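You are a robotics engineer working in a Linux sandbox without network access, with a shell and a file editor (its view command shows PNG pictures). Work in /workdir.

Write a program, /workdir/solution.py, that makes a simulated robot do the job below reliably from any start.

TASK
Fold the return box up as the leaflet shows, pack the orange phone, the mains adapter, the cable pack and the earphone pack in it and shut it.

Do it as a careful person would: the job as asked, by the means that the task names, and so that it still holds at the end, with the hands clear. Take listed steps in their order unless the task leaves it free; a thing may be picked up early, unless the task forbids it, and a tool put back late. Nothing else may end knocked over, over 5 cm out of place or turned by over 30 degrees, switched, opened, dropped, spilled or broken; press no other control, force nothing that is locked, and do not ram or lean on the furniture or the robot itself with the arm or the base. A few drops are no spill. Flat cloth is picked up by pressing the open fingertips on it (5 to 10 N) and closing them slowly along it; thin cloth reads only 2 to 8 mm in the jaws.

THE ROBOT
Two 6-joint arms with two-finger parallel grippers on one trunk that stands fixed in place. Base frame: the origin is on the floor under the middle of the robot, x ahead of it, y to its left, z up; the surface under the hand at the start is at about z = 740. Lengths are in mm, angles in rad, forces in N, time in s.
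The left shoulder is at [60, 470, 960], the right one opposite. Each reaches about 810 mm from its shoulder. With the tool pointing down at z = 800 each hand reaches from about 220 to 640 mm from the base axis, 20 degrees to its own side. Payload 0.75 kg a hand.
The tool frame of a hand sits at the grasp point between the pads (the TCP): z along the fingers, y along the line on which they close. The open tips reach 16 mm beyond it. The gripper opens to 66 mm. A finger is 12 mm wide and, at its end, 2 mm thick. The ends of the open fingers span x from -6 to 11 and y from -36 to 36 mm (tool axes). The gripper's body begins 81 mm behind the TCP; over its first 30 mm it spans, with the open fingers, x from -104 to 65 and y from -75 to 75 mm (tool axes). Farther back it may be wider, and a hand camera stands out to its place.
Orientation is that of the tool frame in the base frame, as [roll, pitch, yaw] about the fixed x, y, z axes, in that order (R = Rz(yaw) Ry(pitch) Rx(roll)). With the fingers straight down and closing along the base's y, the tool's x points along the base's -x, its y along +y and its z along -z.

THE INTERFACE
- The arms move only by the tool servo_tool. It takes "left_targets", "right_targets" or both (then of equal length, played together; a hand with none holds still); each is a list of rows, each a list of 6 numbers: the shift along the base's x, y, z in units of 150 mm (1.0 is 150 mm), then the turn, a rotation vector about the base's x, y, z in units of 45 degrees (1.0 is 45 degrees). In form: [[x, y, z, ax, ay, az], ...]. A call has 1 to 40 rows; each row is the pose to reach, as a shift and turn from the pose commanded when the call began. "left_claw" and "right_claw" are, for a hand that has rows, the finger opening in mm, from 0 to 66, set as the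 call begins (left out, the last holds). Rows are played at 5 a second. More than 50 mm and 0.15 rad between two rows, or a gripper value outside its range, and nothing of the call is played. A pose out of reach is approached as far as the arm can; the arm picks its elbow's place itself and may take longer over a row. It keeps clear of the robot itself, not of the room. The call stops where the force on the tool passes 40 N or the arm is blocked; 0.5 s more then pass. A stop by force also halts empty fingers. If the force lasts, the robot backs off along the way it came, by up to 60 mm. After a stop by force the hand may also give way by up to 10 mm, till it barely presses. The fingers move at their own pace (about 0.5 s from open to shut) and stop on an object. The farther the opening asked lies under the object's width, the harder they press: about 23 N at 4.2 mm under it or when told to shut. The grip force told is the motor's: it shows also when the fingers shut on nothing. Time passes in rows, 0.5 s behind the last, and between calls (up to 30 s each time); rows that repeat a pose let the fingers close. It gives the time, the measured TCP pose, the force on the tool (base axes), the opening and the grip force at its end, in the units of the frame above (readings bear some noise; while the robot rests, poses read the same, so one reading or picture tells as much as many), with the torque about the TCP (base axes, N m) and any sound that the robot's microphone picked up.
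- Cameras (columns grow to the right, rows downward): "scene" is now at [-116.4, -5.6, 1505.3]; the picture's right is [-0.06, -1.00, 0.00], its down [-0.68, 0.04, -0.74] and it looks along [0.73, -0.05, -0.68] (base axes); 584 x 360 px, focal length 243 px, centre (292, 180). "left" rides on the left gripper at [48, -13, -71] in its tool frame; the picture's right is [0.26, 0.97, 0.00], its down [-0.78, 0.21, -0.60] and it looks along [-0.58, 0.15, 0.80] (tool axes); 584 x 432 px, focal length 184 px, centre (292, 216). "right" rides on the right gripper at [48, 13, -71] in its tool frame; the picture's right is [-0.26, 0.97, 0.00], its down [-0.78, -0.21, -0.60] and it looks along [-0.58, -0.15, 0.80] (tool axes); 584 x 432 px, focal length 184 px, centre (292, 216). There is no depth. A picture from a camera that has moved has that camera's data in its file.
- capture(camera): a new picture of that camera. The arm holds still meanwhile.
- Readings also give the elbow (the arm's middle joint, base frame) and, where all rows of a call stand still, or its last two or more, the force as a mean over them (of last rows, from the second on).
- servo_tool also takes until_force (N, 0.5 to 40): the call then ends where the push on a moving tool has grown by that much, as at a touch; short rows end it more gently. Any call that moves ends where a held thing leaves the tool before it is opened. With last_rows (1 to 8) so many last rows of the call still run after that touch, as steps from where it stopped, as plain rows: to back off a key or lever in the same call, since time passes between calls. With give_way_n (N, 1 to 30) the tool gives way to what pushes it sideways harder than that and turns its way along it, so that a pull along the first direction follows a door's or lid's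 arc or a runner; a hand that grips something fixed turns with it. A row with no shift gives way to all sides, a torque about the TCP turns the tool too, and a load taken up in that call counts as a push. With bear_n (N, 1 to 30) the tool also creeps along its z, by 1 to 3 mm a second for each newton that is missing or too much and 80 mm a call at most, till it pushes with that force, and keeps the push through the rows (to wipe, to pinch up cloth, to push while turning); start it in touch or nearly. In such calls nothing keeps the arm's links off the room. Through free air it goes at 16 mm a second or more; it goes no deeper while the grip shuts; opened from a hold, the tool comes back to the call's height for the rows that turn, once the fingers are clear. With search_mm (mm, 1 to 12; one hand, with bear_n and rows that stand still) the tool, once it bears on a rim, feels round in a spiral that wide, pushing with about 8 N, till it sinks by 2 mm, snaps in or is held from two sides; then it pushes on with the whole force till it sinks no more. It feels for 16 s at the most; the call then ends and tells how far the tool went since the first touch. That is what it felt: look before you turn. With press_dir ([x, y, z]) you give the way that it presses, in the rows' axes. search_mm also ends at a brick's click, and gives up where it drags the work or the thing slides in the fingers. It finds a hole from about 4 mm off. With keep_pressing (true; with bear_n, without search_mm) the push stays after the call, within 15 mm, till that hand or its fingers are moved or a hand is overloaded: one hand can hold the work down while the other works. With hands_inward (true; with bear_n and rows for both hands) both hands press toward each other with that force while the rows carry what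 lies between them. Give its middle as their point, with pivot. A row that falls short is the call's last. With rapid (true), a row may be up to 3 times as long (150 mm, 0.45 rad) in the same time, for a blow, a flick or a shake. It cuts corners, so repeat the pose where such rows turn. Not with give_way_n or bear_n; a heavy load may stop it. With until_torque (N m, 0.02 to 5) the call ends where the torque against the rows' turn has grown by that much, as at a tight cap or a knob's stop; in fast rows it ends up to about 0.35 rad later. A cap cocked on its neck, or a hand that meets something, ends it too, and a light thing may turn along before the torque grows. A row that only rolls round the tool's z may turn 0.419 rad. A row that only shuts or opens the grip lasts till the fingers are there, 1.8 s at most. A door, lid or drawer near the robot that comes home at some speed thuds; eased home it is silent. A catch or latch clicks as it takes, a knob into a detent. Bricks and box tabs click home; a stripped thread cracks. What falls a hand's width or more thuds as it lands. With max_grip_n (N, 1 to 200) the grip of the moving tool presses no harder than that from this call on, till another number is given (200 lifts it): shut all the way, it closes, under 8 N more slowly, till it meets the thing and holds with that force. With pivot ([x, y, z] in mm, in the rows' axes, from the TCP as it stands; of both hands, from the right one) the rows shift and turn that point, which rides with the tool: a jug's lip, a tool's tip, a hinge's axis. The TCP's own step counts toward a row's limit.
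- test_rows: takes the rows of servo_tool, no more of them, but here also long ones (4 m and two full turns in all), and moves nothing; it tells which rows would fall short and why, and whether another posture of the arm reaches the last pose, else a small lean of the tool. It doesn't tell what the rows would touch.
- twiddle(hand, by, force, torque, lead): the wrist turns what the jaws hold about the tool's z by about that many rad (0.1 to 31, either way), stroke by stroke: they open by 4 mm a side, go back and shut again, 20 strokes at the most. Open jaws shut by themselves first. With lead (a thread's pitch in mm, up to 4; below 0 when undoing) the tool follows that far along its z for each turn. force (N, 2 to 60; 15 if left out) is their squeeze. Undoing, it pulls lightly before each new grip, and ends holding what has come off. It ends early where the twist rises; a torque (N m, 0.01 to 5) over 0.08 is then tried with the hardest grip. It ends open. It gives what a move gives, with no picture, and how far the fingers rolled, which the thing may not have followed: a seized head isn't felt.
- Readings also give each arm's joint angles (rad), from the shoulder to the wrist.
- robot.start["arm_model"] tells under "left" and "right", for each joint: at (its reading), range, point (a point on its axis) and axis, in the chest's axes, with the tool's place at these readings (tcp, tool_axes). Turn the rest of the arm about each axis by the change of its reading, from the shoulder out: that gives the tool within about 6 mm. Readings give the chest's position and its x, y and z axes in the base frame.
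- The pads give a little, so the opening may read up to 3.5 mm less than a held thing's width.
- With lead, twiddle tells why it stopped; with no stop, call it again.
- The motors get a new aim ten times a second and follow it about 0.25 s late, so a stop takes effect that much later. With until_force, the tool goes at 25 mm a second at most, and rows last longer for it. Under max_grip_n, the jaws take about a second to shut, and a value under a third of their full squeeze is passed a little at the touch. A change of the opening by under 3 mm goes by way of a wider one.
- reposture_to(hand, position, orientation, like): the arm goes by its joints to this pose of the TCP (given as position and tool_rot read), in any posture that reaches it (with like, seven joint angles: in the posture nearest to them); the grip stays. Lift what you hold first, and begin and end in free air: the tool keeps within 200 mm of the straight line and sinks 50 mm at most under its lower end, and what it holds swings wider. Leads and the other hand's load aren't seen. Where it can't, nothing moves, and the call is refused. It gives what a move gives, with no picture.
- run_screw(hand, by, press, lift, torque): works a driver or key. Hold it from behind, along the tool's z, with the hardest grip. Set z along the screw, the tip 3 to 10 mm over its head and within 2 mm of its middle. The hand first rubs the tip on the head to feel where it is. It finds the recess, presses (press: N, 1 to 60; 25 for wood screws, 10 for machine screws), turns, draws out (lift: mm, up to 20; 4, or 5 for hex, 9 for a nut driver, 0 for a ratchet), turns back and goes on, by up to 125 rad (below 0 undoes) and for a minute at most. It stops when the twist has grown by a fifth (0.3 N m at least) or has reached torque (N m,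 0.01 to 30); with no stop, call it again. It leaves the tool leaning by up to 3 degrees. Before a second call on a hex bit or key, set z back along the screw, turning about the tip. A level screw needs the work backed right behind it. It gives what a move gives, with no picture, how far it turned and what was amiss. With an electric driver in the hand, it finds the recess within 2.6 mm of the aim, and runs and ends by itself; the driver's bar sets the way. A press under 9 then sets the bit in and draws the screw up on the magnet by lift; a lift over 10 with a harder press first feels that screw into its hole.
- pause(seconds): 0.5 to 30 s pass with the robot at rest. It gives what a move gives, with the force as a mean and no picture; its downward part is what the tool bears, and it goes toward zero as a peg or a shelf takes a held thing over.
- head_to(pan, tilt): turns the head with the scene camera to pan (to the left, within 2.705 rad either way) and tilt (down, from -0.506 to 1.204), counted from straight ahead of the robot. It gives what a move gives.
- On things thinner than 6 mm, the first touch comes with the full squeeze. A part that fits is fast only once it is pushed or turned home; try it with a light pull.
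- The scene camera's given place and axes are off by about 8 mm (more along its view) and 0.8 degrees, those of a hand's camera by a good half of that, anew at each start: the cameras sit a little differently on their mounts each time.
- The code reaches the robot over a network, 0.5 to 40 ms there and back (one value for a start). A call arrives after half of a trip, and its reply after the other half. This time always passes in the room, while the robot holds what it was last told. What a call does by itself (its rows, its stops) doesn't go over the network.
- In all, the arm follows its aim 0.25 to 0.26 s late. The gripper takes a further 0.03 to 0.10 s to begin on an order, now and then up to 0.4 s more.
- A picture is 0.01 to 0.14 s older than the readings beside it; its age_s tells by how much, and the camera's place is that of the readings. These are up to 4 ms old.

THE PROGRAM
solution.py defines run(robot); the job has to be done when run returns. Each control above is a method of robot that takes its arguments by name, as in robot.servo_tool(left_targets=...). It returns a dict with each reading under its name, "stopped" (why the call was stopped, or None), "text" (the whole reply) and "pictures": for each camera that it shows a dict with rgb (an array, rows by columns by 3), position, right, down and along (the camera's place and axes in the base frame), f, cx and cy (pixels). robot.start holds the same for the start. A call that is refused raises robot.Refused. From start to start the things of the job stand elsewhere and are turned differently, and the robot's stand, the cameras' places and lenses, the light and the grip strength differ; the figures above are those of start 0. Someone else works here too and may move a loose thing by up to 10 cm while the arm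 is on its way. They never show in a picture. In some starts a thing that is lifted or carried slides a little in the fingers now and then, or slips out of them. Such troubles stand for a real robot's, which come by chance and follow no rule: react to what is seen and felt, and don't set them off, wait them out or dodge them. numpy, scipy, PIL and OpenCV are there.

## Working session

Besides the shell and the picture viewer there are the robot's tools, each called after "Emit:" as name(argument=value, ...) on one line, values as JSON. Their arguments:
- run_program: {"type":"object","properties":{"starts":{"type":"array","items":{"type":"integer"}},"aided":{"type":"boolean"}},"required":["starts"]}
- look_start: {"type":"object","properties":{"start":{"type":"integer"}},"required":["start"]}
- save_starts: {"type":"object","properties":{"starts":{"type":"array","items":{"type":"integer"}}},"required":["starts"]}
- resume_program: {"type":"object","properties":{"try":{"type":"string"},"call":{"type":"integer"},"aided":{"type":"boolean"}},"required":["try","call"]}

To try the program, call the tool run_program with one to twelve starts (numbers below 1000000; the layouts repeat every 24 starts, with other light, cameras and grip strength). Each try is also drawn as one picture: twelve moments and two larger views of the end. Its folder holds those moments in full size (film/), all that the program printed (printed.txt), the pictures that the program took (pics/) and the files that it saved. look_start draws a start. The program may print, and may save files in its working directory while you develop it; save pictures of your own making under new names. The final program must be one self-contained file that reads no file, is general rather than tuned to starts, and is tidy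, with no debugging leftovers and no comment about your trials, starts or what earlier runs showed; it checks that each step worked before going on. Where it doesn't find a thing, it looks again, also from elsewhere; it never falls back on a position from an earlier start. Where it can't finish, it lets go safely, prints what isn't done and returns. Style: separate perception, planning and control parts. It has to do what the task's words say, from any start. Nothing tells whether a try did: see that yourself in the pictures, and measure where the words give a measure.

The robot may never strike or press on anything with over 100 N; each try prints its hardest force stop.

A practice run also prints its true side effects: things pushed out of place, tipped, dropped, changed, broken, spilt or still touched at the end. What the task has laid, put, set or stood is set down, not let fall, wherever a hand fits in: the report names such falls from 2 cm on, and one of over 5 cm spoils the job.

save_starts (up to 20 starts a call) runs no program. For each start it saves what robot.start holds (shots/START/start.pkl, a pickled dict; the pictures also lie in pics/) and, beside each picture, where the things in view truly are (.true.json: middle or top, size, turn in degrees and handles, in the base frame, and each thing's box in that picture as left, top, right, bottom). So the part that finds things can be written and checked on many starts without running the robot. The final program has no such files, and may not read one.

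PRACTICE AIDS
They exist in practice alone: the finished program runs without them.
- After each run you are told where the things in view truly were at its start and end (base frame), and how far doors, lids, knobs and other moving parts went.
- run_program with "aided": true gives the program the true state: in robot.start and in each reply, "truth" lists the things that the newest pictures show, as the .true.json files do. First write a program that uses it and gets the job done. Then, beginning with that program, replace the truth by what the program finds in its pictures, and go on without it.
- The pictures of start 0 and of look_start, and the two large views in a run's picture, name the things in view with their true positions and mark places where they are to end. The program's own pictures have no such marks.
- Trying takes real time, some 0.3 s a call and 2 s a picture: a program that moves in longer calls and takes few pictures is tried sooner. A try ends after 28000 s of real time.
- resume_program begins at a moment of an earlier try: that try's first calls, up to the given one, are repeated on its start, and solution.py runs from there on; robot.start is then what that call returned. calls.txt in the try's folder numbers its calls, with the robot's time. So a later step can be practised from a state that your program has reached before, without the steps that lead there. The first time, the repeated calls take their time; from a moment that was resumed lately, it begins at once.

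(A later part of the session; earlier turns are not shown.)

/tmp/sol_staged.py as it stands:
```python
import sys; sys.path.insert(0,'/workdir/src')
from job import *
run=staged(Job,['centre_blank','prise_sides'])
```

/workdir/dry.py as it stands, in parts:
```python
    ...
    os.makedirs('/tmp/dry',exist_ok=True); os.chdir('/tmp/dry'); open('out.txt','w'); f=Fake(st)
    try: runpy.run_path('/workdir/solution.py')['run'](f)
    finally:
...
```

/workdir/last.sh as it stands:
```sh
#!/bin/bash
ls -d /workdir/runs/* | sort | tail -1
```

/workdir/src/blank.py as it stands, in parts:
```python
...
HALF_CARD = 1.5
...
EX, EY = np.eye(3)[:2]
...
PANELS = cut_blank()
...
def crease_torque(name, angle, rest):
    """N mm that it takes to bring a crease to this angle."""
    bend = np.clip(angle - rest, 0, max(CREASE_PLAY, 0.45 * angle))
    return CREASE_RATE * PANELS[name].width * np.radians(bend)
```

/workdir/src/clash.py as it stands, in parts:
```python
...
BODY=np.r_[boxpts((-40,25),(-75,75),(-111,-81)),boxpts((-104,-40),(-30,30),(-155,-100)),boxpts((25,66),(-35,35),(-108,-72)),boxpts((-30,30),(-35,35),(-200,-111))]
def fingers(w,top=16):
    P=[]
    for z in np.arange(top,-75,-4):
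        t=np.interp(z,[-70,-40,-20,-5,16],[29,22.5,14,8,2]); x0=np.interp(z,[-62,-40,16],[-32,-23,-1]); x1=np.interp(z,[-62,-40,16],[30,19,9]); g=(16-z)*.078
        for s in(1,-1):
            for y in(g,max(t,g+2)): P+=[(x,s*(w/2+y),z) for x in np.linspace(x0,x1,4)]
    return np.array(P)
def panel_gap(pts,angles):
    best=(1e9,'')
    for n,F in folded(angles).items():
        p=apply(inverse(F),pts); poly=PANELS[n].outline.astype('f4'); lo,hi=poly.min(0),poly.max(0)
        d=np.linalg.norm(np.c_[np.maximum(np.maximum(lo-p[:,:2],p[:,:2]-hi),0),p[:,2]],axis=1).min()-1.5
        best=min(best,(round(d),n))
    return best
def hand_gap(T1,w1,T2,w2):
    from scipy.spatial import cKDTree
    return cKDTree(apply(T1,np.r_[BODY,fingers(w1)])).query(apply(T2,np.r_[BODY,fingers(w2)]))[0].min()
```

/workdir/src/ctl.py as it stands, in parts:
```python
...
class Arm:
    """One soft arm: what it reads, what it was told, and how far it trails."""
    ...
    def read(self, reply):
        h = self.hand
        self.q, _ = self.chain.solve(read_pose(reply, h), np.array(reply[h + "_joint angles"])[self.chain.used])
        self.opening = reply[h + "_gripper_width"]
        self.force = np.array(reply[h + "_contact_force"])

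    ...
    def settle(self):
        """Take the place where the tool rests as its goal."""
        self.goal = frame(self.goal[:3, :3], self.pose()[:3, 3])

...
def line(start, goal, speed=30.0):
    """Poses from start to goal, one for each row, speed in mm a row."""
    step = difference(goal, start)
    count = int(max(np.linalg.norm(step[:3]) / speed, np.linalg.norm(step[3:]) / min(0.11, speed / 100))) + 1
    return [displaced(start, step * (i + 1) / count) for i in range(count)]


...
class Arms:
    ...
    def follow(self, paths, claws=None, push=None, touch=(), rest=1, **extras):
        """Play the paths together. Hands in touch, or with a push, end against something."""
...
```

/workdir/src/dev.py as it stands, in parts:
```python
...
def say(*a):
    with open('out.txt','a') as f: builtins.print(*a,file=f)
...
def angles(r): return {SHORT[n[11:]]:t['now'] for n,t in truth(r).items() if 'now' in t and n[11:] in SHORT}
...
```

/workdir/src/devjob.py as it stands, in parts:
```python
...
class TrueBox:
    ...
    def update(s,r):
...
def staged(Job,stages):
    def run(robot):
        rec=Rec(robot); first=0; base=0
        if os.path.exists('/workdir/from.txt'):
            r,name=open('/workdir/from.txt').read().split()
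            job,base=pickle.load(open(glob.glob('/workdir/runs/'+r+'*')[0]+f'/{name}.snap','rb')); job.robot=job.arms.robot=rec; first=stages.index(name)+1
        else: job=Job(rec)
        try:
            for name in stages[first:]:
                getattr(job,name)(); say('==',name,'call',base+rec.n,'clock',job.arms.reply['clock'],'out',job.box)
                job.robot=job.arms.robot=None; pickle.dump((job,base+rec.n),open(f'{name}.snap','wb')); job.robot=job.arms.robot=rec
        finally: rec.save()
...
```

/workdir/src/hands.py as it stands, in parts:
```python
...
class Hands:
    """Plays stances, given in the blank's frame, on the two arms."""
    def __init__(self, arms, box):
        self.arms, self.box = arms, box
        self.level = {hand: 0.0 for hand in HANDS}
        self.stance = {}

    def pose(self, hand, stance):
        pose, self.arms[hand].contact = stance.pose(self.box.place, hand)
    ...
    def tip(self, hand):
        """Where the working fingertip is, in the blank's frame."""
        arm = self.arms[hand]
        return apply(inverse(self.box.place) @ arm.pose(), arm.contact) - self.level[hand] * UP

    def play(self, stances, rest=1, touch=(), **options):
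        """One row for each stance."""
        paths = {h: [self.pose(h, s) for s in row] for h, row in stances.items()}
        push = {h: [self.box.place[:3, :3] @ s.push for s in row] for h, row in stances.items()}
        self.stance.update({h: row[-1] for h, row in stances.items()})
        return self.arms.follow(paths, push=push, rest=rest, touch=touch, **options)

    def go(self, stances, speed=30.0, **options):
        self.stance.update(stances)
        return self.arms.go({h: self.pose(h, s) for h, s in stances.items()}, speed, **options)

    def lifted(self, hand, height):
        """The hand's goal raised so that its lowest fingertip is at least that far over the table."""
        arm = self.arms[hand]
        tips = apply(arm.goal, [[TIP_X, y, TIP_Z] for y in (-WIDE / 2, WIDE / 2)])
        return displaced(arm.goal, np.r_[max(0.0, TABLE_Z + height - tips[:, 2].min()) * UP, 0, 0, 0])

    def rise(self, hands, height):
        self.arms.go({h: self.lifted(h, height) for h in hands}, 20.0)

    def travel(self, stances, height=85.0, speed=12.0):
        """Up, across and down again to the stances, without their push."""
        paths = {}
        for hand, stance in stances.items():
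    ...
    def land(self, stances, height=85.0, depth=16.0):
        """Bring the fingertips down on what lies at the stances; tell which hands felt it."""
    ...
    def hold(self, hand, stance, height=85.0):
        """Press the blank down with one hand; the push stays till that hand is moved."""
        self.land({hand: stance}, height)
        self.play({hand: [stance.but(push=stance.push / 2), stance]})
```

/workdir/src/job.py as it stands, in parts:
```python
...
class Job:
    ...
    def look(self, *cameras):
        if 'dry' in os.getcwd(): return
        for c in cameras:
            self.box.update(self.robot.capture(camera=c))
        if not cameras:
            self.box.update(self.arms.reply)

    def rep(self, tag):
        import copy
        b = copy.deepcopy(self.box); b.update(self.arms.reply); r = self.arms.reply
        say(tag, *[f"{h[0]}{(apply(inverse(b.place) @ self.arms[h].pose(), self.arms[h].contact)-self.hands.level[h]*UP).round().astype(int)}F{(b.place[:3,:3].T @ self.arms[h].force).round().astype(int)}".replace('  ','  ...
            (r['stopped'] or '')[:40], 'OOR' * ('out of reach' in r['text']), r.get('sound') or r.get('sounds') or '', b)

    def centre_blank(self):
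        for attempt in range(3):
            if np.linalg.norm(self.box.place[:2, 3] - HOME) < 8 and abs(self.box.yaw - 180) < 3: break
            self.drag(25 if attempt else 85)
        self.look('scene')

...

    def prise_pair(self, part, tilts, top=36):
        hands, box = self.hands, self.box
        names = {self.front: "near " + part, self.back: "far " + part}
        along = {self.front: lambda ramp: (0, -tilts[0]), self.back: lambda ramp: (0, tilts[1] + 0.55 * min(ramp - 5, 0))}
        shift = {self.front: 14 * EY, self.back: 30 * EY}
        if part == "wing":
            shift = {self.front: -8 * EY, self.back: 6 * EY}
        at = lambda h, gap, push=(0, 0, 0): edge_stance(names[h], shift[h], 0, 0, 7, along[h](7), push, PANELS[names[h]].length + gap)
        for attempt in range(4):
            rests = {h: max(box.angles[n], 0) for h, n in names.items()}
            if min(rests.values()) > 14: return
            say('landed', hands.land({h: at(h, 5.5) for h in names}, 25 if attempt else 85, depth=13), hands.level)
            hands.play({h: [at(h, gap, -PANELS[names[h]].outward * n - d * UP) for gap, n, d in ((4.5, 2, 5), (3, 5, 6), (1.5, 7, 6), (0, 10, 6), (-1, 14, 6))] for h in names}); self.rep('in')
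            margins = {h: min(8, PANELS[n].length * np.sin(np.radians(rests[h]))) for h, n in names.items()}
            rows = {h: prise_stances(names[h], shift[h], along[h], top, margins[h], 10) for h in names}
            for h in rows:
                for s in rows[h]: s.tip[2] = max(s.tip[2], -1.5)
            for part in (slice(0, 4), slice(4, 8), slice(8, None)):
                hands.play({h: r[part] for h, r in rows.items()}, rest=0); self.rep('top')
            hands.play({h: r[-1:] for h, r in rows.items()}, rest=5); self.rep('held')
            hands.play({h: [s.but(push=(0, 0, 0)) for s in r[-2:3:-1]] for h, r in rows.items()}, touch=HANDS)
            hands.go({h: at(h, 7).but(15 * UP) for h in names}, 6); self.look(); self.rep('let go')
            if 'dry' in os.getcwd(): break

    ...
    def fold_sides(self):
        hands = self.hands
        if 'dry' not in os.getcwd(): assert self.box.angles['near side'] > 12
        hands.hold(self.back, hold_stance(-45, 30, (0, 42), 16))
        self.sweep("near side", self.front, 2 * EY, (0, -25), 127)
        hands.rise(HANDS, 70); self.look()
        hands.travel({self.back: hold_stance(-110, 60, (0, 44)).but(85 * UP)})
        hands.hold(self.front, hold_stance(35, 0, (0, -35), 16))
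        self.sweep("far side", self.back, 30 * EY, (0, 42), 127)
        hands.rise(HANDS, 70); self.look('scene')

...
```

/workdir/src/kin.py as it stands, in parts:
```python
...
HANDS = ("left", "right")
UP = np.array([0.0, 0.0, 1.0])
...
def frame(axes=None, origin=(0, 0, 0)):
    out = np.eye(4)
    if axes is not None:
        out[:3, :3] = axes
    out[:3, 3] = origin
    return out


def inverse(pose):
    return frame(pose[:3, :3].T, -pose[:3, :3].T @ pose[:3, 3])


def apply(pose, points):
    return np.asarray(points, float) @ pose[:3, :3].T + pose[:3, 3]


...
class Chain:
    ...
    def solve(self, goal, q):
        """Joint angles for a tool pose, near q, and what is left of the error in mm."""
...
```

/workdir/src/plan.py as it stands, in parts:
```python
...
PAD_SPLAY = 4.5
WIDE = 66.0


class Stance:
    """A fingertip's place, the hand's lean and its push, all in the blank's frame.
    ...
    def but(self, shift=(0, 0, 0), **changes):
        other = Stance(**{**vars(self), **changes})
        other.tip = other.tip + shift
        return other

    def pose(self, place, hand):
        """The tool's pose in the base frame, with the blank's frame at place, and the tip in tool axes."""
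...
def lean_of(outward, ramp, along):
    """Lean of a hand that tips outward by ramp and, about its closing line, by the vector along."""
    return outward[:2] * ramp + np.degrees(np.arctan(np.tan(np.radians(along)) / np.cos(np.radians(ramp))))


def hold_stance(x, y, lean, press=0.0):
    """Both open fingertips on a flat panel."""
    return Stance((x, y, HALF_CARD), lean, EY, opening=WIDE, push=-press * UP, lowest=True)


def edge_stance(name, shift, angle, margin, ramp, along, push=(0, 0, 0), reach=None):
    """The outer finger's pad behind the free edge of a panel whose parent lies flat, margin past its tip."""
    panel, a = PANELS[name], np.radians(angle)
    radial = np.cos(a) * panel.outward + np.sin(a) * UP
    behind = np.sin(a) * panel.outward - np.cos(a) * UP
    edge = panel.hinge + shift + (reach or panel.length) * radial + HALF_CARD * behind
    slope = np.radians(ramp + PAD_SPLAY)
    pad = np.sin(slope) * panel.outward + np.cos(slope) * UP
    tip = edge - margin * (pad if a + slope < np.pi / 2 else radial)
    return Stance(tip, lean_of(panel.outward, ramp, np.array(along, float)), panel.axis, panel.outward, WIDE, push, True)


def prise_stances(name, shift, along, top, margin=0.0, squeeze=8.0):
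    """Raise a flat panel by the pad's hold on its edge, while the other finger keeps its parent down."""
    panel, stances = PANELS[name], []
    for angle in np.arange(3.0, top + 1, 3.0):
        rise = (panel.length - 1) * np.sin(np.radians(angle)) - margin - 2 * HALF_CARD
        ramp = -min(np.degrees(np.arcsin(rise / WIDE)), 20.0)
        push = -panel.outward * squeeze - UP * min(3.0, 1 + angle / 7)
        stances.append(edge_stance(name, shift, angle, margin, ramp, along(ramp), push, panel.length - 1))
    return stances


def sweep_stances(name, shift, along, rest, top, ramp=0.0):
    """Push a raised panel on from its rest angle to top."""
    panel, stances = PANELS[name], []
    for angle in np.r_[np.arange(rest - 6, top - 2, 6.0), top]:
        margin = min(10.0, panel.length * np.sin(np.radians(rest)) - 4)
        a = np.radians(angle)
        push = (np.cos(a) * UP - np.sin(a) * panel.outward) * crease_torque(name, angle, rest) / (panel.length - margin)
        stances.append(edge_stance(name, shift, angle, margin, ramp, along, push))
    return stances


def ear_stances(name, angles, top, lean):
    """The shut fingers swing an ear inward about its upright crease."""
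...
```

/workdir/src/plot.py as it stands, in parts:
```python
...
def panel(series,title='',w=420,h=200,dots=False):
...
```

```bash
cd /workdir && cp solution.py /tmp/sol_staged.py && cat > solution.py <<'E'
import sys; sys.path.insert(0,'/workdir/src')
from job import *
def test(self):
    hands,box=self.hands,self.box
    hands.hold(self.front, hold_stance(35, 18, (0, -35), 20))
    h=self.back; name='far side'; P=PANELS[name]
    for sq,rollmax,ramp0,tilt in ((10,20,7,44),(6,20,7,44),(6,0,0,44),(10,0,0,44),(6,-7,7,44),(10,-7,7,44),(4,0,0,44),(6,0,0,32),(8,0,0,32),(6,-15,15,44)):
        self.look()
        al=lambda r:(0,tilt+.55*min(r-5,0)*(rollmax>0))
        at=lambda gap,push=(0,0,0):edge_stance(name,30*EY,0,0,ramp0,al(ramp0),push,P.length+gap)
        L=hands.land({h:at(5.5)},25,depth=13)
        hands.play({h:[at(g,-P.outward*n-d*UP) for g,n,d in ((4.5,2,5),(3,5,6),(1.5,7,6),(0,sq+1,6),(-1,sq+4,6))]}); t0=hands.tip(h)
        rows=[]
        for a in np.arange(3,37,3):
            ramp=max(-np.degrees(np.arcsin((48.6*np.sin(np.radians(a))-3)/66)),-rollmax) if rollmax>0 else ramp0
            rows.append(edge_stance(name,30*EY,a,0,ramp,al(ramp),-P.outward*sq-UP*max(1,sq*np.tan(np.radians(a))-1.8),48.6))
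        out=[]
        for k in range(0,12,2):
            hands.play({h:rows[k:k+2]},rest=0); self.look(); a=box.angles[name]; out.append(f"{a:.0f}/{49.6*np.sin(np.radians(a))-1.5*np.cos(np.radians(a))-hands.tip(h)[2]:.1f}")
        hands.play({h:rows[-1:]},rest=10); self.look(); out.append(f"{box.angles[name]:.0f}")
        hands.play({h:[s.but(push=(0,0,0)) for s in rows[-2:3:-2]]},touch=[h]); self.look()
        say((sq,rollmax,ramp0,tilt),L,t0,*out,'|',box)
        flat=hold_stance(-125,30,(0,44)).but(opening=20)
        hands.travel({h:flat.but(3*UP)},50); hands.play({h:[flat.but(push=-5*UP)]},rest=20); hands.rise([h],25)
Job.test=test
run=staged(Job,['centre_blank','test'])
E
echo "026 centre_blank" > from.txt; python dry.py 0 2>&1 | tail -3
```

```text
  File "/workdir/src/ctl.py", line 129, in follow
    raise OutOfReach(f"{hand} hand at {pose[:3, 3].round()}")
ctl.OutOfReach: right hand at [525. -32. 779.]
```

```bash
cd /workdir && python - <<'E'
s=open('dry.py').read()
s=s.replace("    try: runpy","""    if os.path.exists('/workdir/from.txt'):
        import glob, job; r,name=open('/workdir/from.txt').read().split(); j,base=pickle.load(open(glob.glob('/workdir/runs/'+r+'*')[0]+f'/{name}.snap','rb')); print('resume at call',base)
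        f.r=dict(j.arms.reply)
        for h in HANDS: f.cmd[h]=j.arms[h].told; f.q[h]=j.arms[h].q
    try: runpy""")
open('dry.py','w').write(s)
E
python dry.py 0 2>&1 | tail -12; cat /tmp/dry/out.txt | cut -c1-100
```

```text
  File "/workdir/solution.py", line 11, in test
    L=hands.land({h:at(5.5)},25,depth=13)
  File "/workdir/src/hands.py", line 57, in land
    landed = self.arms.touch_down(list(stances), depth)
  File "/workdir/src/ctl.py", line 189, in touch_down
    self.follow({h: [displaced(self.arm[h].goal, np.r_[-steps[h] * UP, 0, 0, 0])] for h in moving},
    ~~~~~~~~~~~^^^^^^^^^^^^^^^^^^^^^^^^^^^^^^^^^^^^^^^^^^^^^^^^^^^^^^^^^^^^^^^^^^^^^^^^^^^^^^^^^^^^
                touch=moving, rest=0)
                ^^^^^^^^^^^^^^^^^^^^^
  File "/workdir/src/ctl.py", line 129, in follow
    raise OutOfReach(f"{hand} hand at {pose[:3, 3].round()}")
ctl.OutOfReach: right hand at [526. -32. 765.]
(10, 20, 7, 44) [] [-109.9   14.5   -3.8] 0/-14.0 0/-18.4 0/-21.9 0/-23.9 0/-25.4 0/-26.8 0 | [400 4
(6, 20, 7, 44) [] [-117.9   20.9  -10.3] 0/-7.9 0/-12.7 0/-17.3 0/-21.8 0/-24.9 0/-27.5 0 | [400 4 1
(6, 0, 0, 44) [] [-117.    20.5  -13.3] 0/-5.1 0/-10.2 0/-15.1 0/-20.0 0/-23.3 0/-26.1 0 | [400 4 17
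(10, 0, 0, 44) [] [-106.5   15.9  -17.1] 0/-1.3 0/-6.4 0/-10.5 0/-13.1 0/-15.3 0/-17.0 0 | [400 4 17
(6, -7, 7, 44) [] [-117.    21.9  -15.3] 0/-3.4 0/-8.5 0/-13.4 0/-18.3 0/-21.6 0/-24.3 0 | [400 4 17
(10, -7, 7, 44) [] [-106.4   17.4  -18.6] 0/0.0 0/-5.1 0/-9.2 0/-11.7 0/-13.8 0/-15.3 0 | [400 4 179
(4, 0, 0, 44) [] [-122.    24.1  -16. ] 0/-2.4 0/-7.5 0/-12.5 0/-17.3 0/-21.9 0/-26.2 0 | [400 4 179
(6, 0, 0, 32) [] [-116.8   21.3  -16. ] 0/-1.5 0/-6.6 0/-11.6 0/-16.4 0/-20.0 0/-22.9 0 | [400 4 179
(8, 0, 0, 32) [] [-111.5   18.6  -17.1] 0/-0.4 0/-5.5 0/-10.5 0/-14.0 0/-16.8 0/-19.2 0 | [400 4 179
```

```bash
cd /workdir && sed -i 's/0,0,32)/0,0,36)/g' solution.py
```

```text
(no output)
```

Emit:
resume_program(try="026_start0", call=30, aided=true)

```text
start 0: the program ran to its end; ended at 334 s after 228 calls; force stops 0; side effects: rb box is still touched; picture: runs/027_start0/film.png
truly, at the start (base frame, mm): return box middle [408.0, 26.0, 741.0], turned 165.0 degrees; orange phone middle [404.0, 377.0, 748.0], turned 114.0 degrees; return box inside top [408.0, 24.0, 743.0], turned 165.0 degrees; mains adapter middle [635.0, 276.0, 751.0], turned 11.0 degrees; cable pack middle [383.0, -351.0, 750.0], turned -24.0 degrees; earphone pack middle [629.0, -350.0, 749.0], turned 174.0 degrees; return box right front ear middle [314.0, 154.0, 741.0], turned to -0.0 degrees (shut 90.0, open 0.0); return box right side middle [288.0, 57.0, 741.0], turned to 0.0 degrees (shut 90.0, open 0.0); return box front wall middle [433.0, 122.0, 741.0], turned to -0.0 degrees (shut 90.0, open 0.0); return box wall top middle [440.0, 149.0, 741.0], turned to -0.0 degrees (shut 90.0, open 0.0); return box inner wall middle [447.0, 175.0, 741.0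], turned to -0.0 degrees (shut 90.0, open 0.0); return box lid middle [359.0, -160.0, 741.0], turned to -0.0 degrees (shut 90.0, open 0.0); return box right lid wing middle [249.0, -134.0, 741.0], turned to 0.0 degrees (shut 90.0, open 0.0); return box lid flap middle [337.0, -246.0, 741.0], turned to 0.0 degrees (shut 90.0, open 0.0); return box right back ear middle [264.0, -38.0, 741.0], turned to 0.0 degrees (shut 90.0, open 0.0); return box back wall middle [383.0, -70.0, 741.0], turned to -0.0 degrees (shut 90.0, open 0.0)
truly, at the end (base frame, mm): return box middle [329.0, 11.0, 741.0], turned 168.0 degrees; orange phone middle [404.0, 377.0, 748.0], turned 114.0 degrees; return box inside top [329.0, 9.0, 743.0], turned 168.0 degrees; mains adapter middle [635.0, 276.0, 751.0], turned 11.0 degrees; cable pack middle [383.0, -351.0, 750.0], turned -24.0 degrees; earphone pack middle [629.0, -350.0, 749.0], turned 174.0 degrees; return box left side middle [450.0, -14.0, 746.0], turned to 10.6 degrees (shut 90.0, open 0.0); return box left back ear middle [430.0, -110.0, 746.0], turned to 0.0 degrees (shut 90.0, open 0.0); return box back wall middle [309.0, -86.0, 741.0], turned to 0.1 degrees (shut 90.0, open 0.0); return box front wall middle [349.0, 108.0, 742.0], turned to 0.2 degrees (shut 90.0, open 0.0); return box left front ear middle [470.0, 84.0, 746.0], turned to -0.0 degrees (shut 90.0, open 0.0); return box wall top middle [355.0, 135.0, 742.0], turned to -0.0 degrees (shut 90.0, open 0.0); return box right side middle [208.0, 36.0, 742.0], turned to 0.3 degrees (shut 90.0, open 0.0); return box left lid wing middle [400.0, -203.0, 742.0], turned to 0.3 degrees (shut 90.0, open 0.0); return box inner wall middle [360.0, 162.0, 742.0], turned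 to -0.0 degrees (shut 90.0, open 0.0); return box right back ear middle [188.0, -60.0, 742.0], turned to 0.4 degrees (shut 90.0, open 0.0)
truly, parts that move: return box right front ear turns from 90 (shut) to 0 (open) degrees: -0 at the start, -0 to 0.3 on the way, 0.2 at the end; return box right side turns from 90 (shut) to 0 (open) degrees: 0 at the start, 0 to 0.4 on the way, 0.3 at the end; return box front wall turns from 90 (shut) to 0 (open) degrees: -0 at the start, -0 to 0.3 on the way, 0.2 at the end; return box wall top turns from 90 (shut) to 0 (open) degrees: -0 at the start, -0 to 0.1 on the way, -0 at the end; return box inner wall turns from 90 (shut) to 0 (open) degrees: -0 at the start, -0 to -0 on the way, -0 at the end; return box lid turns from 90 (shut) to 0 (open) degrees: -0 at the start, -0.1 to -0 on the way, -0.1 at the end; return box right lid wing turns from 90 (shut) to 0 (open) degrees: 0 at the start, 0 to 0.1 on the way, 0.1 at the end; return box lid flap turns from 90 (shut) to 0 (open) degrees: 0 at the start, 0 to 0.3 on the way, 0.3 at the end
```

```bash
cd /workdir; cat $(./last.sh)/out.txt
```

```text
(10, 20, 7, 44) [] [-137.8   29.4   -0.5] 3/-0.9 10/-1.4 16/-1.3 22/-1.1 28/-1.2 8/-17.7 8 | [385 8 177.7] FS8
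(6, 20, 7, 44) ['right'] [-141.9   32.9   -0.5] 10/4.1 18/3.9 23/3.5 28/3.7 33/2.6 39/2.8 40 | [381 7 176.7] FS18
(6, 0, 0, 44) ['right'] [-141.6   32.9   -1.3] 10/6.8 23/7.0 28/7.1 31/7.3 37/7.2 43/7.2 44 | [371 5 174.2] FS21
(10, 0, 0, 44) ['right'] [-136.4   30.6   -2.2] 10/7.8 25/7.9 29/8.2 37/8.4 41/8.2 47/8.4 48 | [355 7 173.8] FS24
(6, -7, 7, 44) [] [-141.8   31.2   -0.4] 16/9.9 25/10.1 30/9.8 35/10.1 41/10.2 48/10.3 48 | [350 7 172.1] FS24
(10, -7, 7, 44) ['right'] [-139.2   30.6   -0.1] 12/8.2 26/8.4 30/8.6 34/8.5 42/8.8 55/13.8 60 | [337 10 172.6] FS30
(4, 0, 0, 44) ['right'] [-144.6   29.9   -0.4] 14/8.6 21/8.7 26/8.6 32/8.5 37/8.8 43/8.7 44 | [337 10 172.0] FS17
(6, 0, 0, 36) ['right'] [-143.8   30.5   -0.8] 18/9.0 27/8.9 31/9.3 36/9.3 44/9.2 49/9.3 51 | [333 10 170.3] FS22
(8, 0, 0, 36) ['right'] [-143.6   30.8    0.6] 17/10.0 25/10.0 31/10.6 38/10.8 43/10.8 49/10.9 50 | [330 10 169.3] FS22
(6, -15, 15, 44) [] [-142.9   31.8    0.1] 22/12.9 27/14.3 34/14.5 37/14.5 41/14.6 49/14.5 50 | [329 11 168.4] FS21
== test call 258 clock 334.0 out [329 11 168.4] FS21
```

```bash
cd /workdir && python - <<'E'
s=open('src/plan.py').read()
a=s.index("def hold_stance")
s=s[:a]+'''def hold_stance(x, y, lean, press=0.0):
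    """Both open fingertips on a flat panel."""
    return Stance((x, y, HALF_CARD), lean, EY, opening=WIDE, push=-press * UP, lowest=True)


class Edge:
    """The free edge of a panel whose parent lies flat, worked with the pad of the outer finger."""

    def __init__(self, name, shift, along, opening=WIDE, hinge=None, length=None):
        self.name, self.panel, self.along, self.opening = name, PANELS[name], np.array(along, float), opening
        self.hinge = (self.panel.hinge if hinge is None else np.array(hinge, float)) + shift
        self.length = length or self.panel.length
        self.outward = self.panel.outward

    def radial(self, angle):
        return np.cos(np.radians(angle)) * self.outward + np.sin(np.radians(angle)) * UP

    def stance(self, angle, margin=0.0, gap=0.0, push=(0, 0, 0), ramp=0.0):
        """The pad lies gap outside the edge, with its tip margin past it."""
        edge = self.hinge + (self.length + gap) * self.radial(angle) + HALF_CARD * self.radial(angle - 90)
        tip = edge - margin * self.radial(max(angle, 90 - ramp - PAD_SPLAY))
        tip[2] = max(tip[2], -HALF_CARD)
        return Stance(tip, lean_of(self.outward, ramp, self.along), self.panel.axis, self.outward, self.opening, push, True)

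    def slide_in(self, squeeze, rest=0.0, ramp=0.0):
        """The tip scrapes along the table till the pad bears on the edge."""
        steps = ((4.5, 0.15, 5), (3, 0.4, 6), (1.5, 0.6, 6), (0, 0.85, 6), (-1, 1, 6))
        return [self.stance(rest, self.length, gap, -self.outward * part * (squeeze + 4) - down * UP, ramp)
                for gap, part, down in steps]

    def prise(self, top, squeeze, ramp=0.0):
        """Raise the edge by the pad's hold on it."""
        stances = []
        for angle in np.arange(3.0, top + 1, 3.0):
            down = max(1.0, squeeze * np.tan(np.radians(angle)) - 1.8)
            stances.append(self.stance(angle, 0, -1, -self.outward * squeeze - down * UP, ramp))
        return stances

    def sweep(self, rest, top):
        """Push a panel that stands off the table on to top."""
        margin = min(10.0, self.length * np.sin(np.radians(rest)))
        stances = []
        for angle in np.r_[np.arange(rest, top - 2, 6.0), top]:
            bend = crease_torque(self.name, angle, rest) / (self.length - margin * (angle > 85))
            squeeze = np.interp(angle, [35, 70], [4.0, 0.0])
            stances.append(self.stance(angle, margin, 0, self.radial(angle + 90) * bend - self.radial(angle) * squeeze))
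        return stances


def ear_stances(name, top, lean):
    """The inner finger swings an ear in about its upright crease; then the jaws pinch it toward its side."""
    sign, end = np.sign(PANELS[name].hinge[:2])
    place = lambda x, y, opening: Stance((sign * x, end * y, 13), (0, end * lean), EY, -sign * EX, opening)
    swing = [place(x, y, 8) for x, y in ((131, 101), (120, 103), (108, 103), (96, 102), (85, 98))]
    enter = [place(x, y, 60) for x, y in ((82, 96), (78, 92), (73, 85), (70, 77), (69, 68), (69, 59), (70, 51), (70, 44))]
    jaws = 3 + 34 * np.tan(np.radians(180 - top))
    pinch = [place(102.5 - jaws, 44, jaws)]
    return swing, enter, pinch
'''
open('src/plan.py','w').write(s)
E
cat > /tmp/c.py <<'E'
import sys; sys.path.insert(0,'/workdir/src')
from clash import *
B=frame(np.diag([-1.,-1,1]),[405,0,741.5]); Bi=inverse(B)
def pts(s,h): return apply(Bi@s.pose(B,h)[0],np.r_[BODY,fingers(s.opening,top=4)])
def gap(s1,h1,s2,h2): return hand_gap(s1.pose(B,h1)[0],s1.opening,s2.pose(B,h2)[0],s2.opening)
an={'near side':78,'far side':78,'near front ear':85,'far front ear':85}
for y,l in ((-5,25),(-15,25),(-15,20),(-10,30),(0,35)):
  for x in (0,-25):
    H=hold_stance(x,y,(0,-l))
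    out=[]
    for lean in (20,30):
        rows=sum(ear_stances('near back ear',150,lean),[]); out.append(round(min(gap(H,'left',s,'right') for s in rows)))
    print(x,y,l,panel_gap(pts(H,'left'),an),out)
print('sides')
for x,y,l in ((-45,25,35),(-45,25,25),(-40,20,30)):
    H=hold_stance(x,y,(0,l))
    for w in (66,30):
        e=Edge('near side',5*EY,(0,-25),w); print(x,y,l,w,round(min(gap(H,'right',s,'left') for s in e.sweep(12,130))))
print('wings')
an={'near side':90,'far side':90,'near back ear':90,'far back ear':90,'front wall':90,'wall top':90,'inner wall':90,'near front ear':90,'far front ear':90}
for y,l in ((175,35),(185,35),(185,42),(195,38)):
    H=hold_stance(0,y,(0,-l))
    print(y,l,panel_gap(pts(H,'left'),an),[round(min(gap(H,'left',s,'right') for s in Edge('far wing',sh*EY,(0,30),w).sweep(12,150))) for sh in (5,15) for w in (66,30)],round(min(gap(H,'left',s,'right') for s in Edge('flap',0*EY,(10,0),30).sweep(12,150))))
E
python /tmp/c.py
```

```text
0 -5 25 (10, 'base') [7, 23]
-25 -5 25 (7, 'far front ear') [13, 26]
0 -15 25 (9, 'far front ear') [10, 31]
-25 -15 25 (9, 'far front ear') [15, 34]
0 -15 20 (11, 'base') [6, 18]
-25 -15 20 (11, 'base') [13, 22]
0 -10 30 (6, 'far front ear') [20, 31]
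-25 -10 30 (5, 'far front ear') [23, 43]
0 0 35 (7, 'far front ear') [24, 31]
-25 0 35 (-1, 'far front ear') [27, 48]
sides
-45 25 35 66 3
-45 25 35 30 7
-45 25 25 66 2
-45 25 25 30 2
-40 20 30 66 2
-40 20 30 30 1
wings
175 35 (7, 'far back ear') [2, 2, 1, 2] 1
185 35 (9, 'lid') [1, 0, 2, 2] 1
185 42 (7, 'far back ear') [2, 1, 2, 5] 1
195 38 (8, 'lid') [0, 1, 2, 2] 0
```

```bash
cd /workdir && python - <<'E'
s=open('src/plan.py').read()
s=s.replace("""            stances.append(self.stance(angle, margin, 0, self.radial(angle + 90) * bend - self.radial(angle) * squeeze))
""","""            push = self.radial(angle + 90) * bend - self.radial(angle) * squeeze
            stances.append(self.stance(angle, margin, 0, push, np.interp(angle, [50, 110], [0, ramp])))
""").replace("def sweep(self, rest, top):","def sweep(self, rest, top, ramp=25.0):")
open('src/plan.py','w').write(s)
E
cat > /tmp/c.py <<'E'
import sys; sys.path.insert(0,'/workdir/src')
from clash import *
from ctl import *
import pickle
st=pickle.load(open('/workdir/shots/0/start.pkl','rb')); A={h:Arm(st,h) for h in HANDS}
def home(y):
    global B,Bi
    B=frame(np.diag([-1.,-1,1]),[405,y,741.5]); Bi=inverse(B)
def pts(s,h): return apply(Bi@s.pose(B,h)[0],np.r_[BODY,fingers(s.opening,top=4)])
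def gap(s1,h1,s2,h2): return hand_gap(s1.pose(B,h1)[0],s1.opening,s2.pose(B,h2)[0],s2.opening)
def ik(rows,h):
    q=A[h].q; P=line(A[h].pose(),rows[0].but(100*UP).pose(B,h)[0]); Q=[]
    for p in P: q,_=A[h].chain.solve(p,q)
    for s in rows:
        q,m=A[h].chain.solve(s.pose(B,h)[0],q); Q.append(q)
        if m>1: return 'MISS'
    Q=np.array(Q); return f"q1<{Q[:,1].max():.2f} q4>{abs(Q[:,4]).min():.2f}"
def chk(H,hh,rows,h,an={}):
    print(H.tip[:2],H.lean,panel_gap(pts(H,hh),an),ik([H],hh),'|',round(min(gap(H,hh,s,h) for s in rows[::2]+rows[-1:])),ik(rows,h))
if __name__=='__main__':
  home(0)
  for y,l,sh,t in ((25,35,5,25),(25,42,5,25),(25,35,5,35)):
    e=Edge('near side',sh*EY,(0,-t),30); chk(hold_stance(-45,y,(0,l)),'right',e.prise(27,8)+e.sweep(12,130),'left')
  for y,l,sh,t in ((10,35,30,42),(15,35,30,40),(15,30,30,38)):
    e=Edge('far side',sh*EY,(0,t),30); chk(hold_stance(40,y,(0,-l)),'left',e.prise(27,8)+e.sweep(12,130),'right')
  home(100)
  an={'near side':90,'far side':90,'near back ear':90,'far back ear':90,'front wall':90,'wall top':90,'inner wall':90,'near front ear':90,'far front ear':90}
  for y,l in ((175,35),(185,38)):
    for n in ('far wing','near wing'):
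      for t in (25,35):
        e=Edge(n,8*EY,(0,t),30); chk(hold_stance(0,y,(0,-l)),'left',e.prise(27,8)+e.sweep(12,150),'right',an)
    e=Edge('flap',0*EY,(10,0),30); chk(hold_stance(0,y,(0,-l)),'left',e.prise(27,8)+e.sweep(12,120,35),'right',an)
  e=Edge('flap',0*EY,(10,0),30); chk(hold_stance(0,155,(0,-28)),'left',e.prise(27,8)+e.sweep(12,120,35),'right',an)
E
python /tmp/c.py
```

```text
[-45.  25.] [ 0. 35.] (9, 'base') q1<0.88 q4>0.67 | 38 q1<0.69 q4>0.26
[-45.  25.] [ 0. 42.] (7, 'base') q1<0.88 q4>0.65 | 46 q1<0.69 q4>0.26
[-45.  25.] [ 0. 35.] (9, 'base') q1<0.88 q4>0.67 | 44 q1<0.67 q4>0.02
[40. 10.] [  0. -35.] (9, 'base') q1<0.79 q4>0.50 | 40 q1<1.11 q4>0.84
[40. 15.] [  0. -35.] (9, 'base') q1<0.80 q4>0.50 | 38 q1<1.12 q4>0.86
[40. 15.] [  0. -30.] (9, 'base') q1<0.81 q4>0.55 | 34 q1<1.13 q4>0.87
[  0. 175.] [  0. -35.] (7, 'far back ear') q1<1.02 q4>0.67 | 6 q1<1.06 q4>0.90
[  0. 175.] [  0. -35.] (7, 'far back ear') q1<1.02 q4>0.67 | 15 q1<0.99 q4>0.82
[  0. 175.] [  0. -35.] (7, 'far back ear') q1<1.02 q4>0.67 | 6 q1<0.52 q4>0.06
[  0. 175.] [  0. -35.] (7, 'far back ear') q1<1.02 q4>0.67 | 15 MISS
[  0. 175.] [  0. -35.] (7, 'far back ear') q1<1.02 q4>0.67 | 4 q1<0.61 q4>0.39
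[  0. 185.] [  0. -38.] (8, 'lid') q1<1.03 q4>0.64 | 4 q1<1.06 q4>0.90
[  0. 185.] [  0. -38.] (8, 'lid') q1<1.03 q4>0.64 | 7 q1<0.99 q4>0.82
[  0. 185.] [  0. -38.] (8, 'lid') q1<1.03 q4>0.64 | 4 q1<0.52 q4>0.06
[  0. 185.] [  0. -38.] (8, 'lid') q1<1.03 q4>0.64 | 7 MISS
[  0. 185.] [  0. -38.] (8, 'lid') q1<1.03 q4>0.64 | 5 q1<0.61 q4>0.39
[  0. 155.] [  0. -28.] (10, 'far back ear') q1<1.00 q4>0.76 | 5 q1<0.61 q4>0.39
```

```bash
cd /workdir && python - <<'E'
s=open('src/plan.py').read()
s=s.replace("""            stances.append(self.stance(angle, margin, 0, push, np.interp(angle, [50, 110], [0, ramp])))
""","""            stances.append(self.stance(angle, margin, 0, push, np.interp(angle, [30, 90], [RAMP, ramp])))
            if angle > 45:
                stances[-1].opening = self.opening
""").replace("""self.outward, self.opening, push, True)""","""self.outward, WIDE, push, True)""")
s=s.replace("push=(0, 0, 0), ramp=0.0):","push=(0, 0, 0), ramp=RAMP):").replace("rest=0.0, ramp=0.0):","rest=0.0, ramp=RAMP):").replace("squeeze, ramp=0.0):","squeeze, ramp=RAMP):").replace("WIDE = 66.0\n","WIDE = 66.0\nRAMP = 6.0\n")
open('src/plan.py','w').write(s)
E
cat > /tmp/d.py <<'E'
import sys; sys.path.insert(0,'/tmp')
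import c
from c import *
home(100)
an={'near side':90,'far side':90,'near back ear':90,'far back ear':90,'front wall':90,'wall top':90,'inner wall':90,'near front ear':90,'far front ear':90}
for x,y,l,n,t in ((25,180,35,'far wing',30),(25,180,35,'far wing',38),(-25,180,38,'near wing',5),(-25,180,38,'near wing',12),(0,180,38,'near wing',8)):
    e=Edge(n,8*EY,(0,t),26); chk(hold_stance(x,y,(0,-l)),'left',e.prise(27,8)+e.sweep(12,150),'right',an)
for y,l in ((175,40),(165,35),(160,30),(170,38)):
    e=Edge('flap',0*EY,(10,0),26); chk(hold_stance(0,y,(0,-l)),'left',e.prise(27,8)+e.sweep(12,130,35),'right',an)
E
python /tmp/d.py
```

```text
[ 25. 180.] [  0. -35.] (4, 'near back ear') q1<0.97 q4>0.61 | 27 q1<1.08 q4>0.95
[ 25. 180.] [  0. -35.] (4, 'near back ear') q1<0.97 q4>0.61 | 27 q1<1.02 q4>0.90
[-25. 180.] [  0. -38.] (1, 'far back ear') q1<1.08 q4>0.71 | 3 q1<0.59 q4>0.54
[-25. 180.] [  0. -38.] (1, 'far back ear') q1<1.08 q4>0.71 | 15 q1<0.55 q4>0.36
[  0. 180.] [  0. -38.] (7, 'far back ear') q1<1.02 q4>0.63 | 1 q1<0.57 q4>0.47
[  0. 175.] [  0. -40.] (7, 'far back ear') q1<0.99 q4>0.60 | 17 q1<0.60 q4>0.38
[  0. 165.] [  0. -35.] (7, 'far back ear') q1<0.99 q4>0.65 | 13 q1<0.60 q4>0.38
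[  0. 160.] [  0. -30.] (8, 'far back ear') q1<1.00 q4>0.73 | 5 q1<0.60 q4>0.38
[  0. 170.] [  0. -38.] (7, 'far back ear') q1<0.99 q4>0.62 | 16 q1<0.60 q4>0.38
```

```bash
cd /workdir && python - <<'E'
s=open('src/hands.py').read()
a=s.index("    def play("); b=s.index("    def go(")
s=s[:a]+'''    def play(self, stances, rest=1, touch=(), **options):
        """One row for each stance. A hand that holds the blank leans against the other's push."""
        stances = dict(stances)
        if self.holder and self.holder not in stances:
            (rows,), hold = stances.values(), self.stance[self.holder]
            stances[self.holder] = [hold.but(push=self.press - 0.7 * s.push * [1, 1, 0]) for s in rows]
        count = max(len(row) for row in stances.values())
        stances = {h: row + row[-1:] * (count - len(row)) for h, row in stances.items()}
        cuts = [i for i in range(1, count) if any(row[i].opening != row[i - 1].opening for row in stances.values())]
        for first, end in zip([0] + cuts, cuts + [count]):
            part = {h: row[first:end] for h, row in stances.items()}
            paths = {h: [self.pose(h, s) for s in row] for h, row in part.items()}
            push = {h: [self.box.place[:3, :3] @ s.push for s in row] for h, row in part.items()}
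            if self.holder in paths:
                paths[self.holder] = []
            claws = {h: row[0].opening for h, row in part.items() if row[0].opening != self.stance[h].opening}
            self.stance.update({h: row[-1] for h, row in part.items()})
            stopped = self.arms.follow(paths, claws, push, touch, rest if end == count else 0, **options)
            if stopped:
                return stopped
        return None

'''+s[b:]
s=s.replace("        self.stance = {}\n","        self.stance = {}\n        self.holder, self.press = None, np.zeros(3)\n")
s=s.replace("""        self.play({hand: [stance.but(push=stance.push / 2), stance]})
""","""        self.play({hand: [stance.but(push=stance.push / 2), stance]})
        self.holder, self.press = hand, stance.push
""")
s=s.replace("""        arm = self.arms[hand]
        tips =""","""        arm = self.arms[hand]
        if hand == self.holder:
            self.holder = None
            arm.settle()
        tips =""")
open('src/hands.py','w').write(s)

s=open('src/job.py').read()
a=s.index("    def prise_pair")
s=s[:a]+'''    def steps(self, hand, rows, n, names, **kw):
        out = []
        for k in range(0, len(rows), n):
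            self.hands.play({hand: rows[k:k + n]}, rest=0, **kw); self.look()
            t = self.hands.tip(hand)
            out.append('/'.join(f"{self.box.angles[x]:.0f}" for x in names) + f"@{max(abs(t[:2]), key=abs) if 'wing' not in names[0] else abs(t[0]):.0f},{t[2]:.0f}")
        say('  ', *out)

    def prise(self, hand, edge, top=27, squeeze=8, names=None):
        hands = self.hands
        names = names or [edge.name]
        for attempt in range(4):
            hands.land({hand: edge.stance(0, gap=5.5)}, 25 if attempt else 85, depth=13)
            hands.play({hand: edge.slide_in(squeeze)}); self.rep('in')
            rows = edge.prise(top, squeeze)
            self.steps(hand, rows, 3, names)
            hands.play({hand: rows[-1:]}, rest=10); self.rep('held')
            hands.play({hand: [s.but(push=(0, 0, 0)) for s in rows[-2:2:-1]]}, touch=[hand])
            hands.go({hand: edge.stance(0, gap=7).but(15 * UP)}, 6); self.look(); self.rep('let go')
            if 'dry' in os.getcwd(): self.box.angles[edge.name] = 12
            if sum(self.box.angles[n] for n in names) >= 7: return
        raise RuntimeError('prise')

    def sweep(self, hand, edge, top, ramp=25, hold=22):
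        hands, rest = self.hands, self.box.angles[edge.name]
        rows = edge.sweep(rest, top, ramp)
        hands.travel({hand: edge.stance(rest, 10, 6)}, 20, 6)
        hands.play({hand: [rows[0].but(edge.outward * 3, push=-2 * UP), rows[0].but(push=rows[0].push - 3 * UP)] + rows[1:]}, rest=hold); self.rep('top')
        hands.play({hand: [s.but(push=(0, 0, 0), opening=rows[-1].opening) for s in rows[::-1]][1:int(top * .45 / 6) + 2]}, touch=[hand]); self.rep('back')
        self.box.angles[edge.name] = CREASE_KEEPS * top

    def fold_sides(self):
        hands = self.hands
        hands.hold(self.back, hold_stance(-45, 22, (0, 38), 18))
        edge = Edge("near side", 8 * EY, (0, -25))
        self.prise(self.front, edge); self.sweep(self.front, edge, 127, RAMP)
        hands.rise(HANDS, 70); self.look()
        hands.travel({self.back: hold_stance(-110, 60, (0, 44)).but(85 * UP)})
        hands.hold(self.front, hold_stance(40, 15, (0, -35), 18))
        edge = Edge("far side", 30 * EY, (0, 40))
        self.prise(self.back, edge); self.sweep(self.back, edge, 127, RAMP)
        hands.rise(HANDS, 70); self.look('scene')

    def fold_ears(self):
        hands = self.hands
        for end, hand, holder, sign, top in (("front", self.front, self.back, -1, 142), ("back", self.back, self.front, 1, 152)):
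            hands.travel({hand: Stance((60, sign * 120, 90), (0, sign * 25), EY)})
            hands.hold(holder, hold_stance(0, -sign * 8, (0, -sign * 28), 16)); self.look()
            for side in SIDES:
                swing, enter, pinch = ear_stances(f"{side} {end} ear", top, 27)
                hands.travel({hand: swing[0]}); self.rep('at')
                hands.play({hand: swing + enter}, touch=[hand]); self.rep('in')
                hands.play({hand: pinch}, rest=22, touch=[hand]); self.rep('pinch')
                hands.play({hand: enter[:0:-1]}, touch=[hand]); self.rep('back')
            hands.rise(HANDS, 80); self.look('scene')

    def lift_front(self):
        hands = self.hands
        hands.travel({self.front: Stance((0, -170, 90), (0, 0), EX)})
        hands.hold(self.back, hold_stance(0, 20, (0, 30), 18)); self.look()
        edge = Edge("inner wall", 0 * EY, (8, 0), hinge=(0, -74, 0), length=102.3)
        self.prise(self.front, edge, 27, 5, ['front wall', 'wall top', 'inner wall'])
'''
open('src/job.py','w').write(s)
E
cat > solution.py <<'E'
import sys; sys.path.insert(0,'/workdir/src')
from job import *
run=staged(Job,['centre_blank','fold_sides','fold_ears','lift_front'])
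E
python - <<'E'
s=open('/workdir/src/devjob.py').read()
s=s.replace("job.robot=job.arms.robot=rec; first","job.robot=job.arms.robot=rec; job.hands.__dict__={**Hands(job.arms,job.box).__dict__,**job.hands.__dict__}; first")
open('/workdir/src/devjob.py','w').write(s)
E
python dry.py 0 2>&1 | tail -8
```

```text
resume at call 30
left min [ 0.5  0.2  1.  -0.   0.3 -1.6] max [1.1 0.9 2.2 1.1 1.  0.8] last [ 0.7  0.6  1.7 -0.   0.6  0.8] minabs q4 0.3
right min [ 0.5  0.2  0.9  0.3  0.3 -1.6] max [ 1.   1.1  2.1  1.   1.  -1. ] last [ 0.8  0.8  1.5  0.6  0.6 -1.2] minabs q4 0.29
159 calls
```

Emit:
resume_program(try="026_start0", call=30, aided=true)

```text
start 0: the program crashed; ended at 105 s after 52 calls; force stops 0; side effects: rb box is still touched; picture: runs/028_start0/film.png
truly, at the start (base frame, mm): return box middle [408.0, 26.0, 741.0], turned 165.0 degrees; orange phone middle [404.0, 377.0, 748.0], turned 114.0 degrees; return box inside top [408.0, 24.0, 743.0], turned 165.0 degrees; mains adapter middle [635.0, 276.0, 751.0], turned 11.0 degrees; cable pack middle [383.0, -351.0, 750.0], turned -24.0 degrees; earphone pack middle [629.0, -350.0, 749.0], turned 174.0 degrees; return box right front ear middle [314.0, 154.0, 741.0], turned to -0.0 degrees (shut 90.0, open 0.0); return box right side middle [288.0, 57.0, 741.0], turned to 0.0 degrees (shut 90.0, open 0.0); return box front wall middle [433.0, 122.0, 741.0], turned to -0.0 degrees (shut 90.0, open 0.0); return box wall top middle [440.0, 149.0, 741.0], turned to -0.0 degrees (shut 90.0, open 0.0); return box inner wall middle [447.0, 175.0, 741.0], turned to -0.0 degrees (shut 90.0, open 0.0); return box lid middle [359.0, -160.0, 741.0], turned to -0.0 degrees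 (shut 90.0, open 0.0); return box right lid wing middle [249.0, -134.0, 741.0], turned to 0.0 degrees (shut 90.0, open 0.0); return box lid flap middle [337.0, -246.0, 741.0], turned to 0.0 degrees (shut 90.0, open 0.0); return box right back ear middle [264.0, -38.0, 741.0], turned to 0.0 degrees (shut 90.0, open 0.0); return box back wall middle [383.0, -70.0, 741.0], turned to -0.0 degrees (shut 90.0, open 0.0)
truly, at the end (base frame, mm): return box middle [421.0, -6.0, 741.0], turned -178.0 degrees; orange phone middle [404.0, 377.0, 748.0], turned 114.0 degrees; return box inside top [421.0, -8.0, 743.0], turned -178.0 degrees; mains adapter middle [635.0, 276.0, 751.0], turned 11.0 degrees; cable pack middle [384.0, -352.0, 750.0], turned -23.0 degrees; earphone pack middle [629.0, -350.0, 749.0], turned 174.0 degrees; return box left side middle [545.0, -2.0, 742.0], turned to 0.3 degrees (shut 90.0, open 0.0); return box right side middle [317.0, -10.0, 766.0], turned to 77.1 degrees (shut 90.0, open 0.0); return box left back ear middle [548.0, -100.0, 742.0], turned to 0.2 degrees (shut 90.0, open 0.0); return box back wall middle [425.0, -105.0, 742.0], turned to 0.1 degrees (shut 90.0, open 0.0); return box right back ear middle [320.0, -108.0, 765.0], turned to -0.4 degrees (shut 90.0, open 0.0); return box front wall middle [418.0, 92.0, 742.0], turned to 0.0 degrees (shut 90.0, open 0.0); return box right front ear middle [313.0, 90.0, 765.0], turned to -0.4 degrees (shut 90.0, open 0.0); return box left front ear middle [541.0, 98.0, 742.0], turned to 0.1 degrees (shut 90.0, open 0.0); return box wall top middle [417.0, 120.0, 742.0], turned to 0.1 degrees (shut 90.0, open 0.0); return box left lid wing middle [541.0, -198.0, 742.0], turned to 0.4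 degrees (shut 90.0, open 0.0)
truly, parts that move: return box right front ear turns from 90 (shut) to 0 (open) degrees: -0 at the start, -0.4 to 0.1 on the way, -0.4 at the end; return box right side turns from 90 (shut) to 0 (open) degrees: 0 at the start, 0 to 134.3 on the way, 77.1 at the end; return box front wall turns from 90 (shut) to 0 (open) degrees: -0 at the start, -0 to 0.2 on the way, 0 at the end; return box wall top turns from 90 (shut) to 0 (open) degrees: -0 at the start, -0 to 0.1 on the way, 0.1 at the end; return box inner wall turns from 90 (shut) to 0 (open) degrees: -0 at the start, -0 to -0 on the way, 0 at the end; return box lid turns from 90 (shut) to 0 (open) degrees: -0 at the start, -0.1 to -0 on the way, -0 at the end; return box right lid wing turns from 90 (shut) to 0 (open) degrees: 0 at the start, 0 to 0.1 on the way, 0.1 at the end; return box lid flap turns from 90 (shut) to 0 (open) degrees: 0 at the start, 0 to 0.3 on the way, 0.3 at the end
Traceback (most recent call last):
  File "/workdir/src/devjob.py", line 37, in run
    getattr(job,name)(); say('==',name,'call',base+rec.n,'clock',job.arms.reply['clock'],'out',job.box)
    ~~~~~~~~~~~~~~~~~^^
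  File "/workdir/src/job.py", line 96, in fold_sides
    self.prise(self.back, edge); self.sweep(self.back, edge, 127, RAMP)
    ~~~~~~~~~~^^^^^^^^^^^^^^^^^
  File "/workdir/src/job.py", line 68, in prise
    hands.land({hand: edge.stance(0, gap=5.5)}, 25 if attempt else 85, depth=13)
    ~~~~~~~~~~^^^^^^^^^^^^^^^^^^^^^^^^^^^^^^^^^^^^^^^^^^^^^^^^^^^^^^^^^^^^^^^^^^
  File "/workdir/src/hands.py", line 75, in land
    self.go({h: s.but(7 * UP) for h, s in stances.items()}, 6.0)
    ~~~~~~~^^^^^^^^^^^^^^^^^^^^^^^^^^^^^^^^^^^^^^^^^^^^^^^^^^^^^
  File "/workdir/src/hands.py", line 48, in go
    return self.arms.go({h: self.pose(h, s) for h, s in stances.items()}, speed, **options)
           ~~~~~~~~~~~~^^^^^^^^^^^^^^^^^^^^^^^^^^^^^^^^^^^^^^^^^^^^^^^^^^^^^^^^^^^^^^^^^^^^
  File "/workdir/src/ctl.py", line 181, in go
    return self.follow({h: line(self.arm[h].goal, g, speed) for h, g in goals.items()}, **options)
           ~~~~~~~~~~~^^^^^^^^^^^^^^^^^^^^^^^^^^^^^^^^^^^^^^^^^^^^^^^^^^^^^^^^^^^^^^^^^^^^^^^^^^^^
  File "/workdir/src/ctl.py", line 129, in follow
    raise OutOfReach(f"{hand} hand at {pose[:3, 3].round()}")
ctl.OutOfReach: right hand at [547. -38. 773.]
```

```bash
cd /workdir; cat $(./last.sh)/out.txt
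```

```text
in l[147 0 -5]F[ 28 -14 12] r[-39 21 2]F[-9 -4 6]    [398 -2 179.4] 
   3@148,-0 14@147,9 23@144,17
held l[145 -1 15]F[ 12 -12 3] r[-19 18 2]F[-6 0 6]    [419 -8 182.4] NS21
let go l[167 4 14]F[-6 12 -5] r[-20 19 2]F[-1 -1 9]    [420 -7 182.3] NS8
top l[70 2 32]F[ 8 -7 4] r[-17 19 2]F[-2 0 7]    [424 -8 182.0] NS134
back l[123 8 39]F[-7 13 -5] r[-17 19 2]F[1 1 9]    [424 -8 182.1] NS77
```

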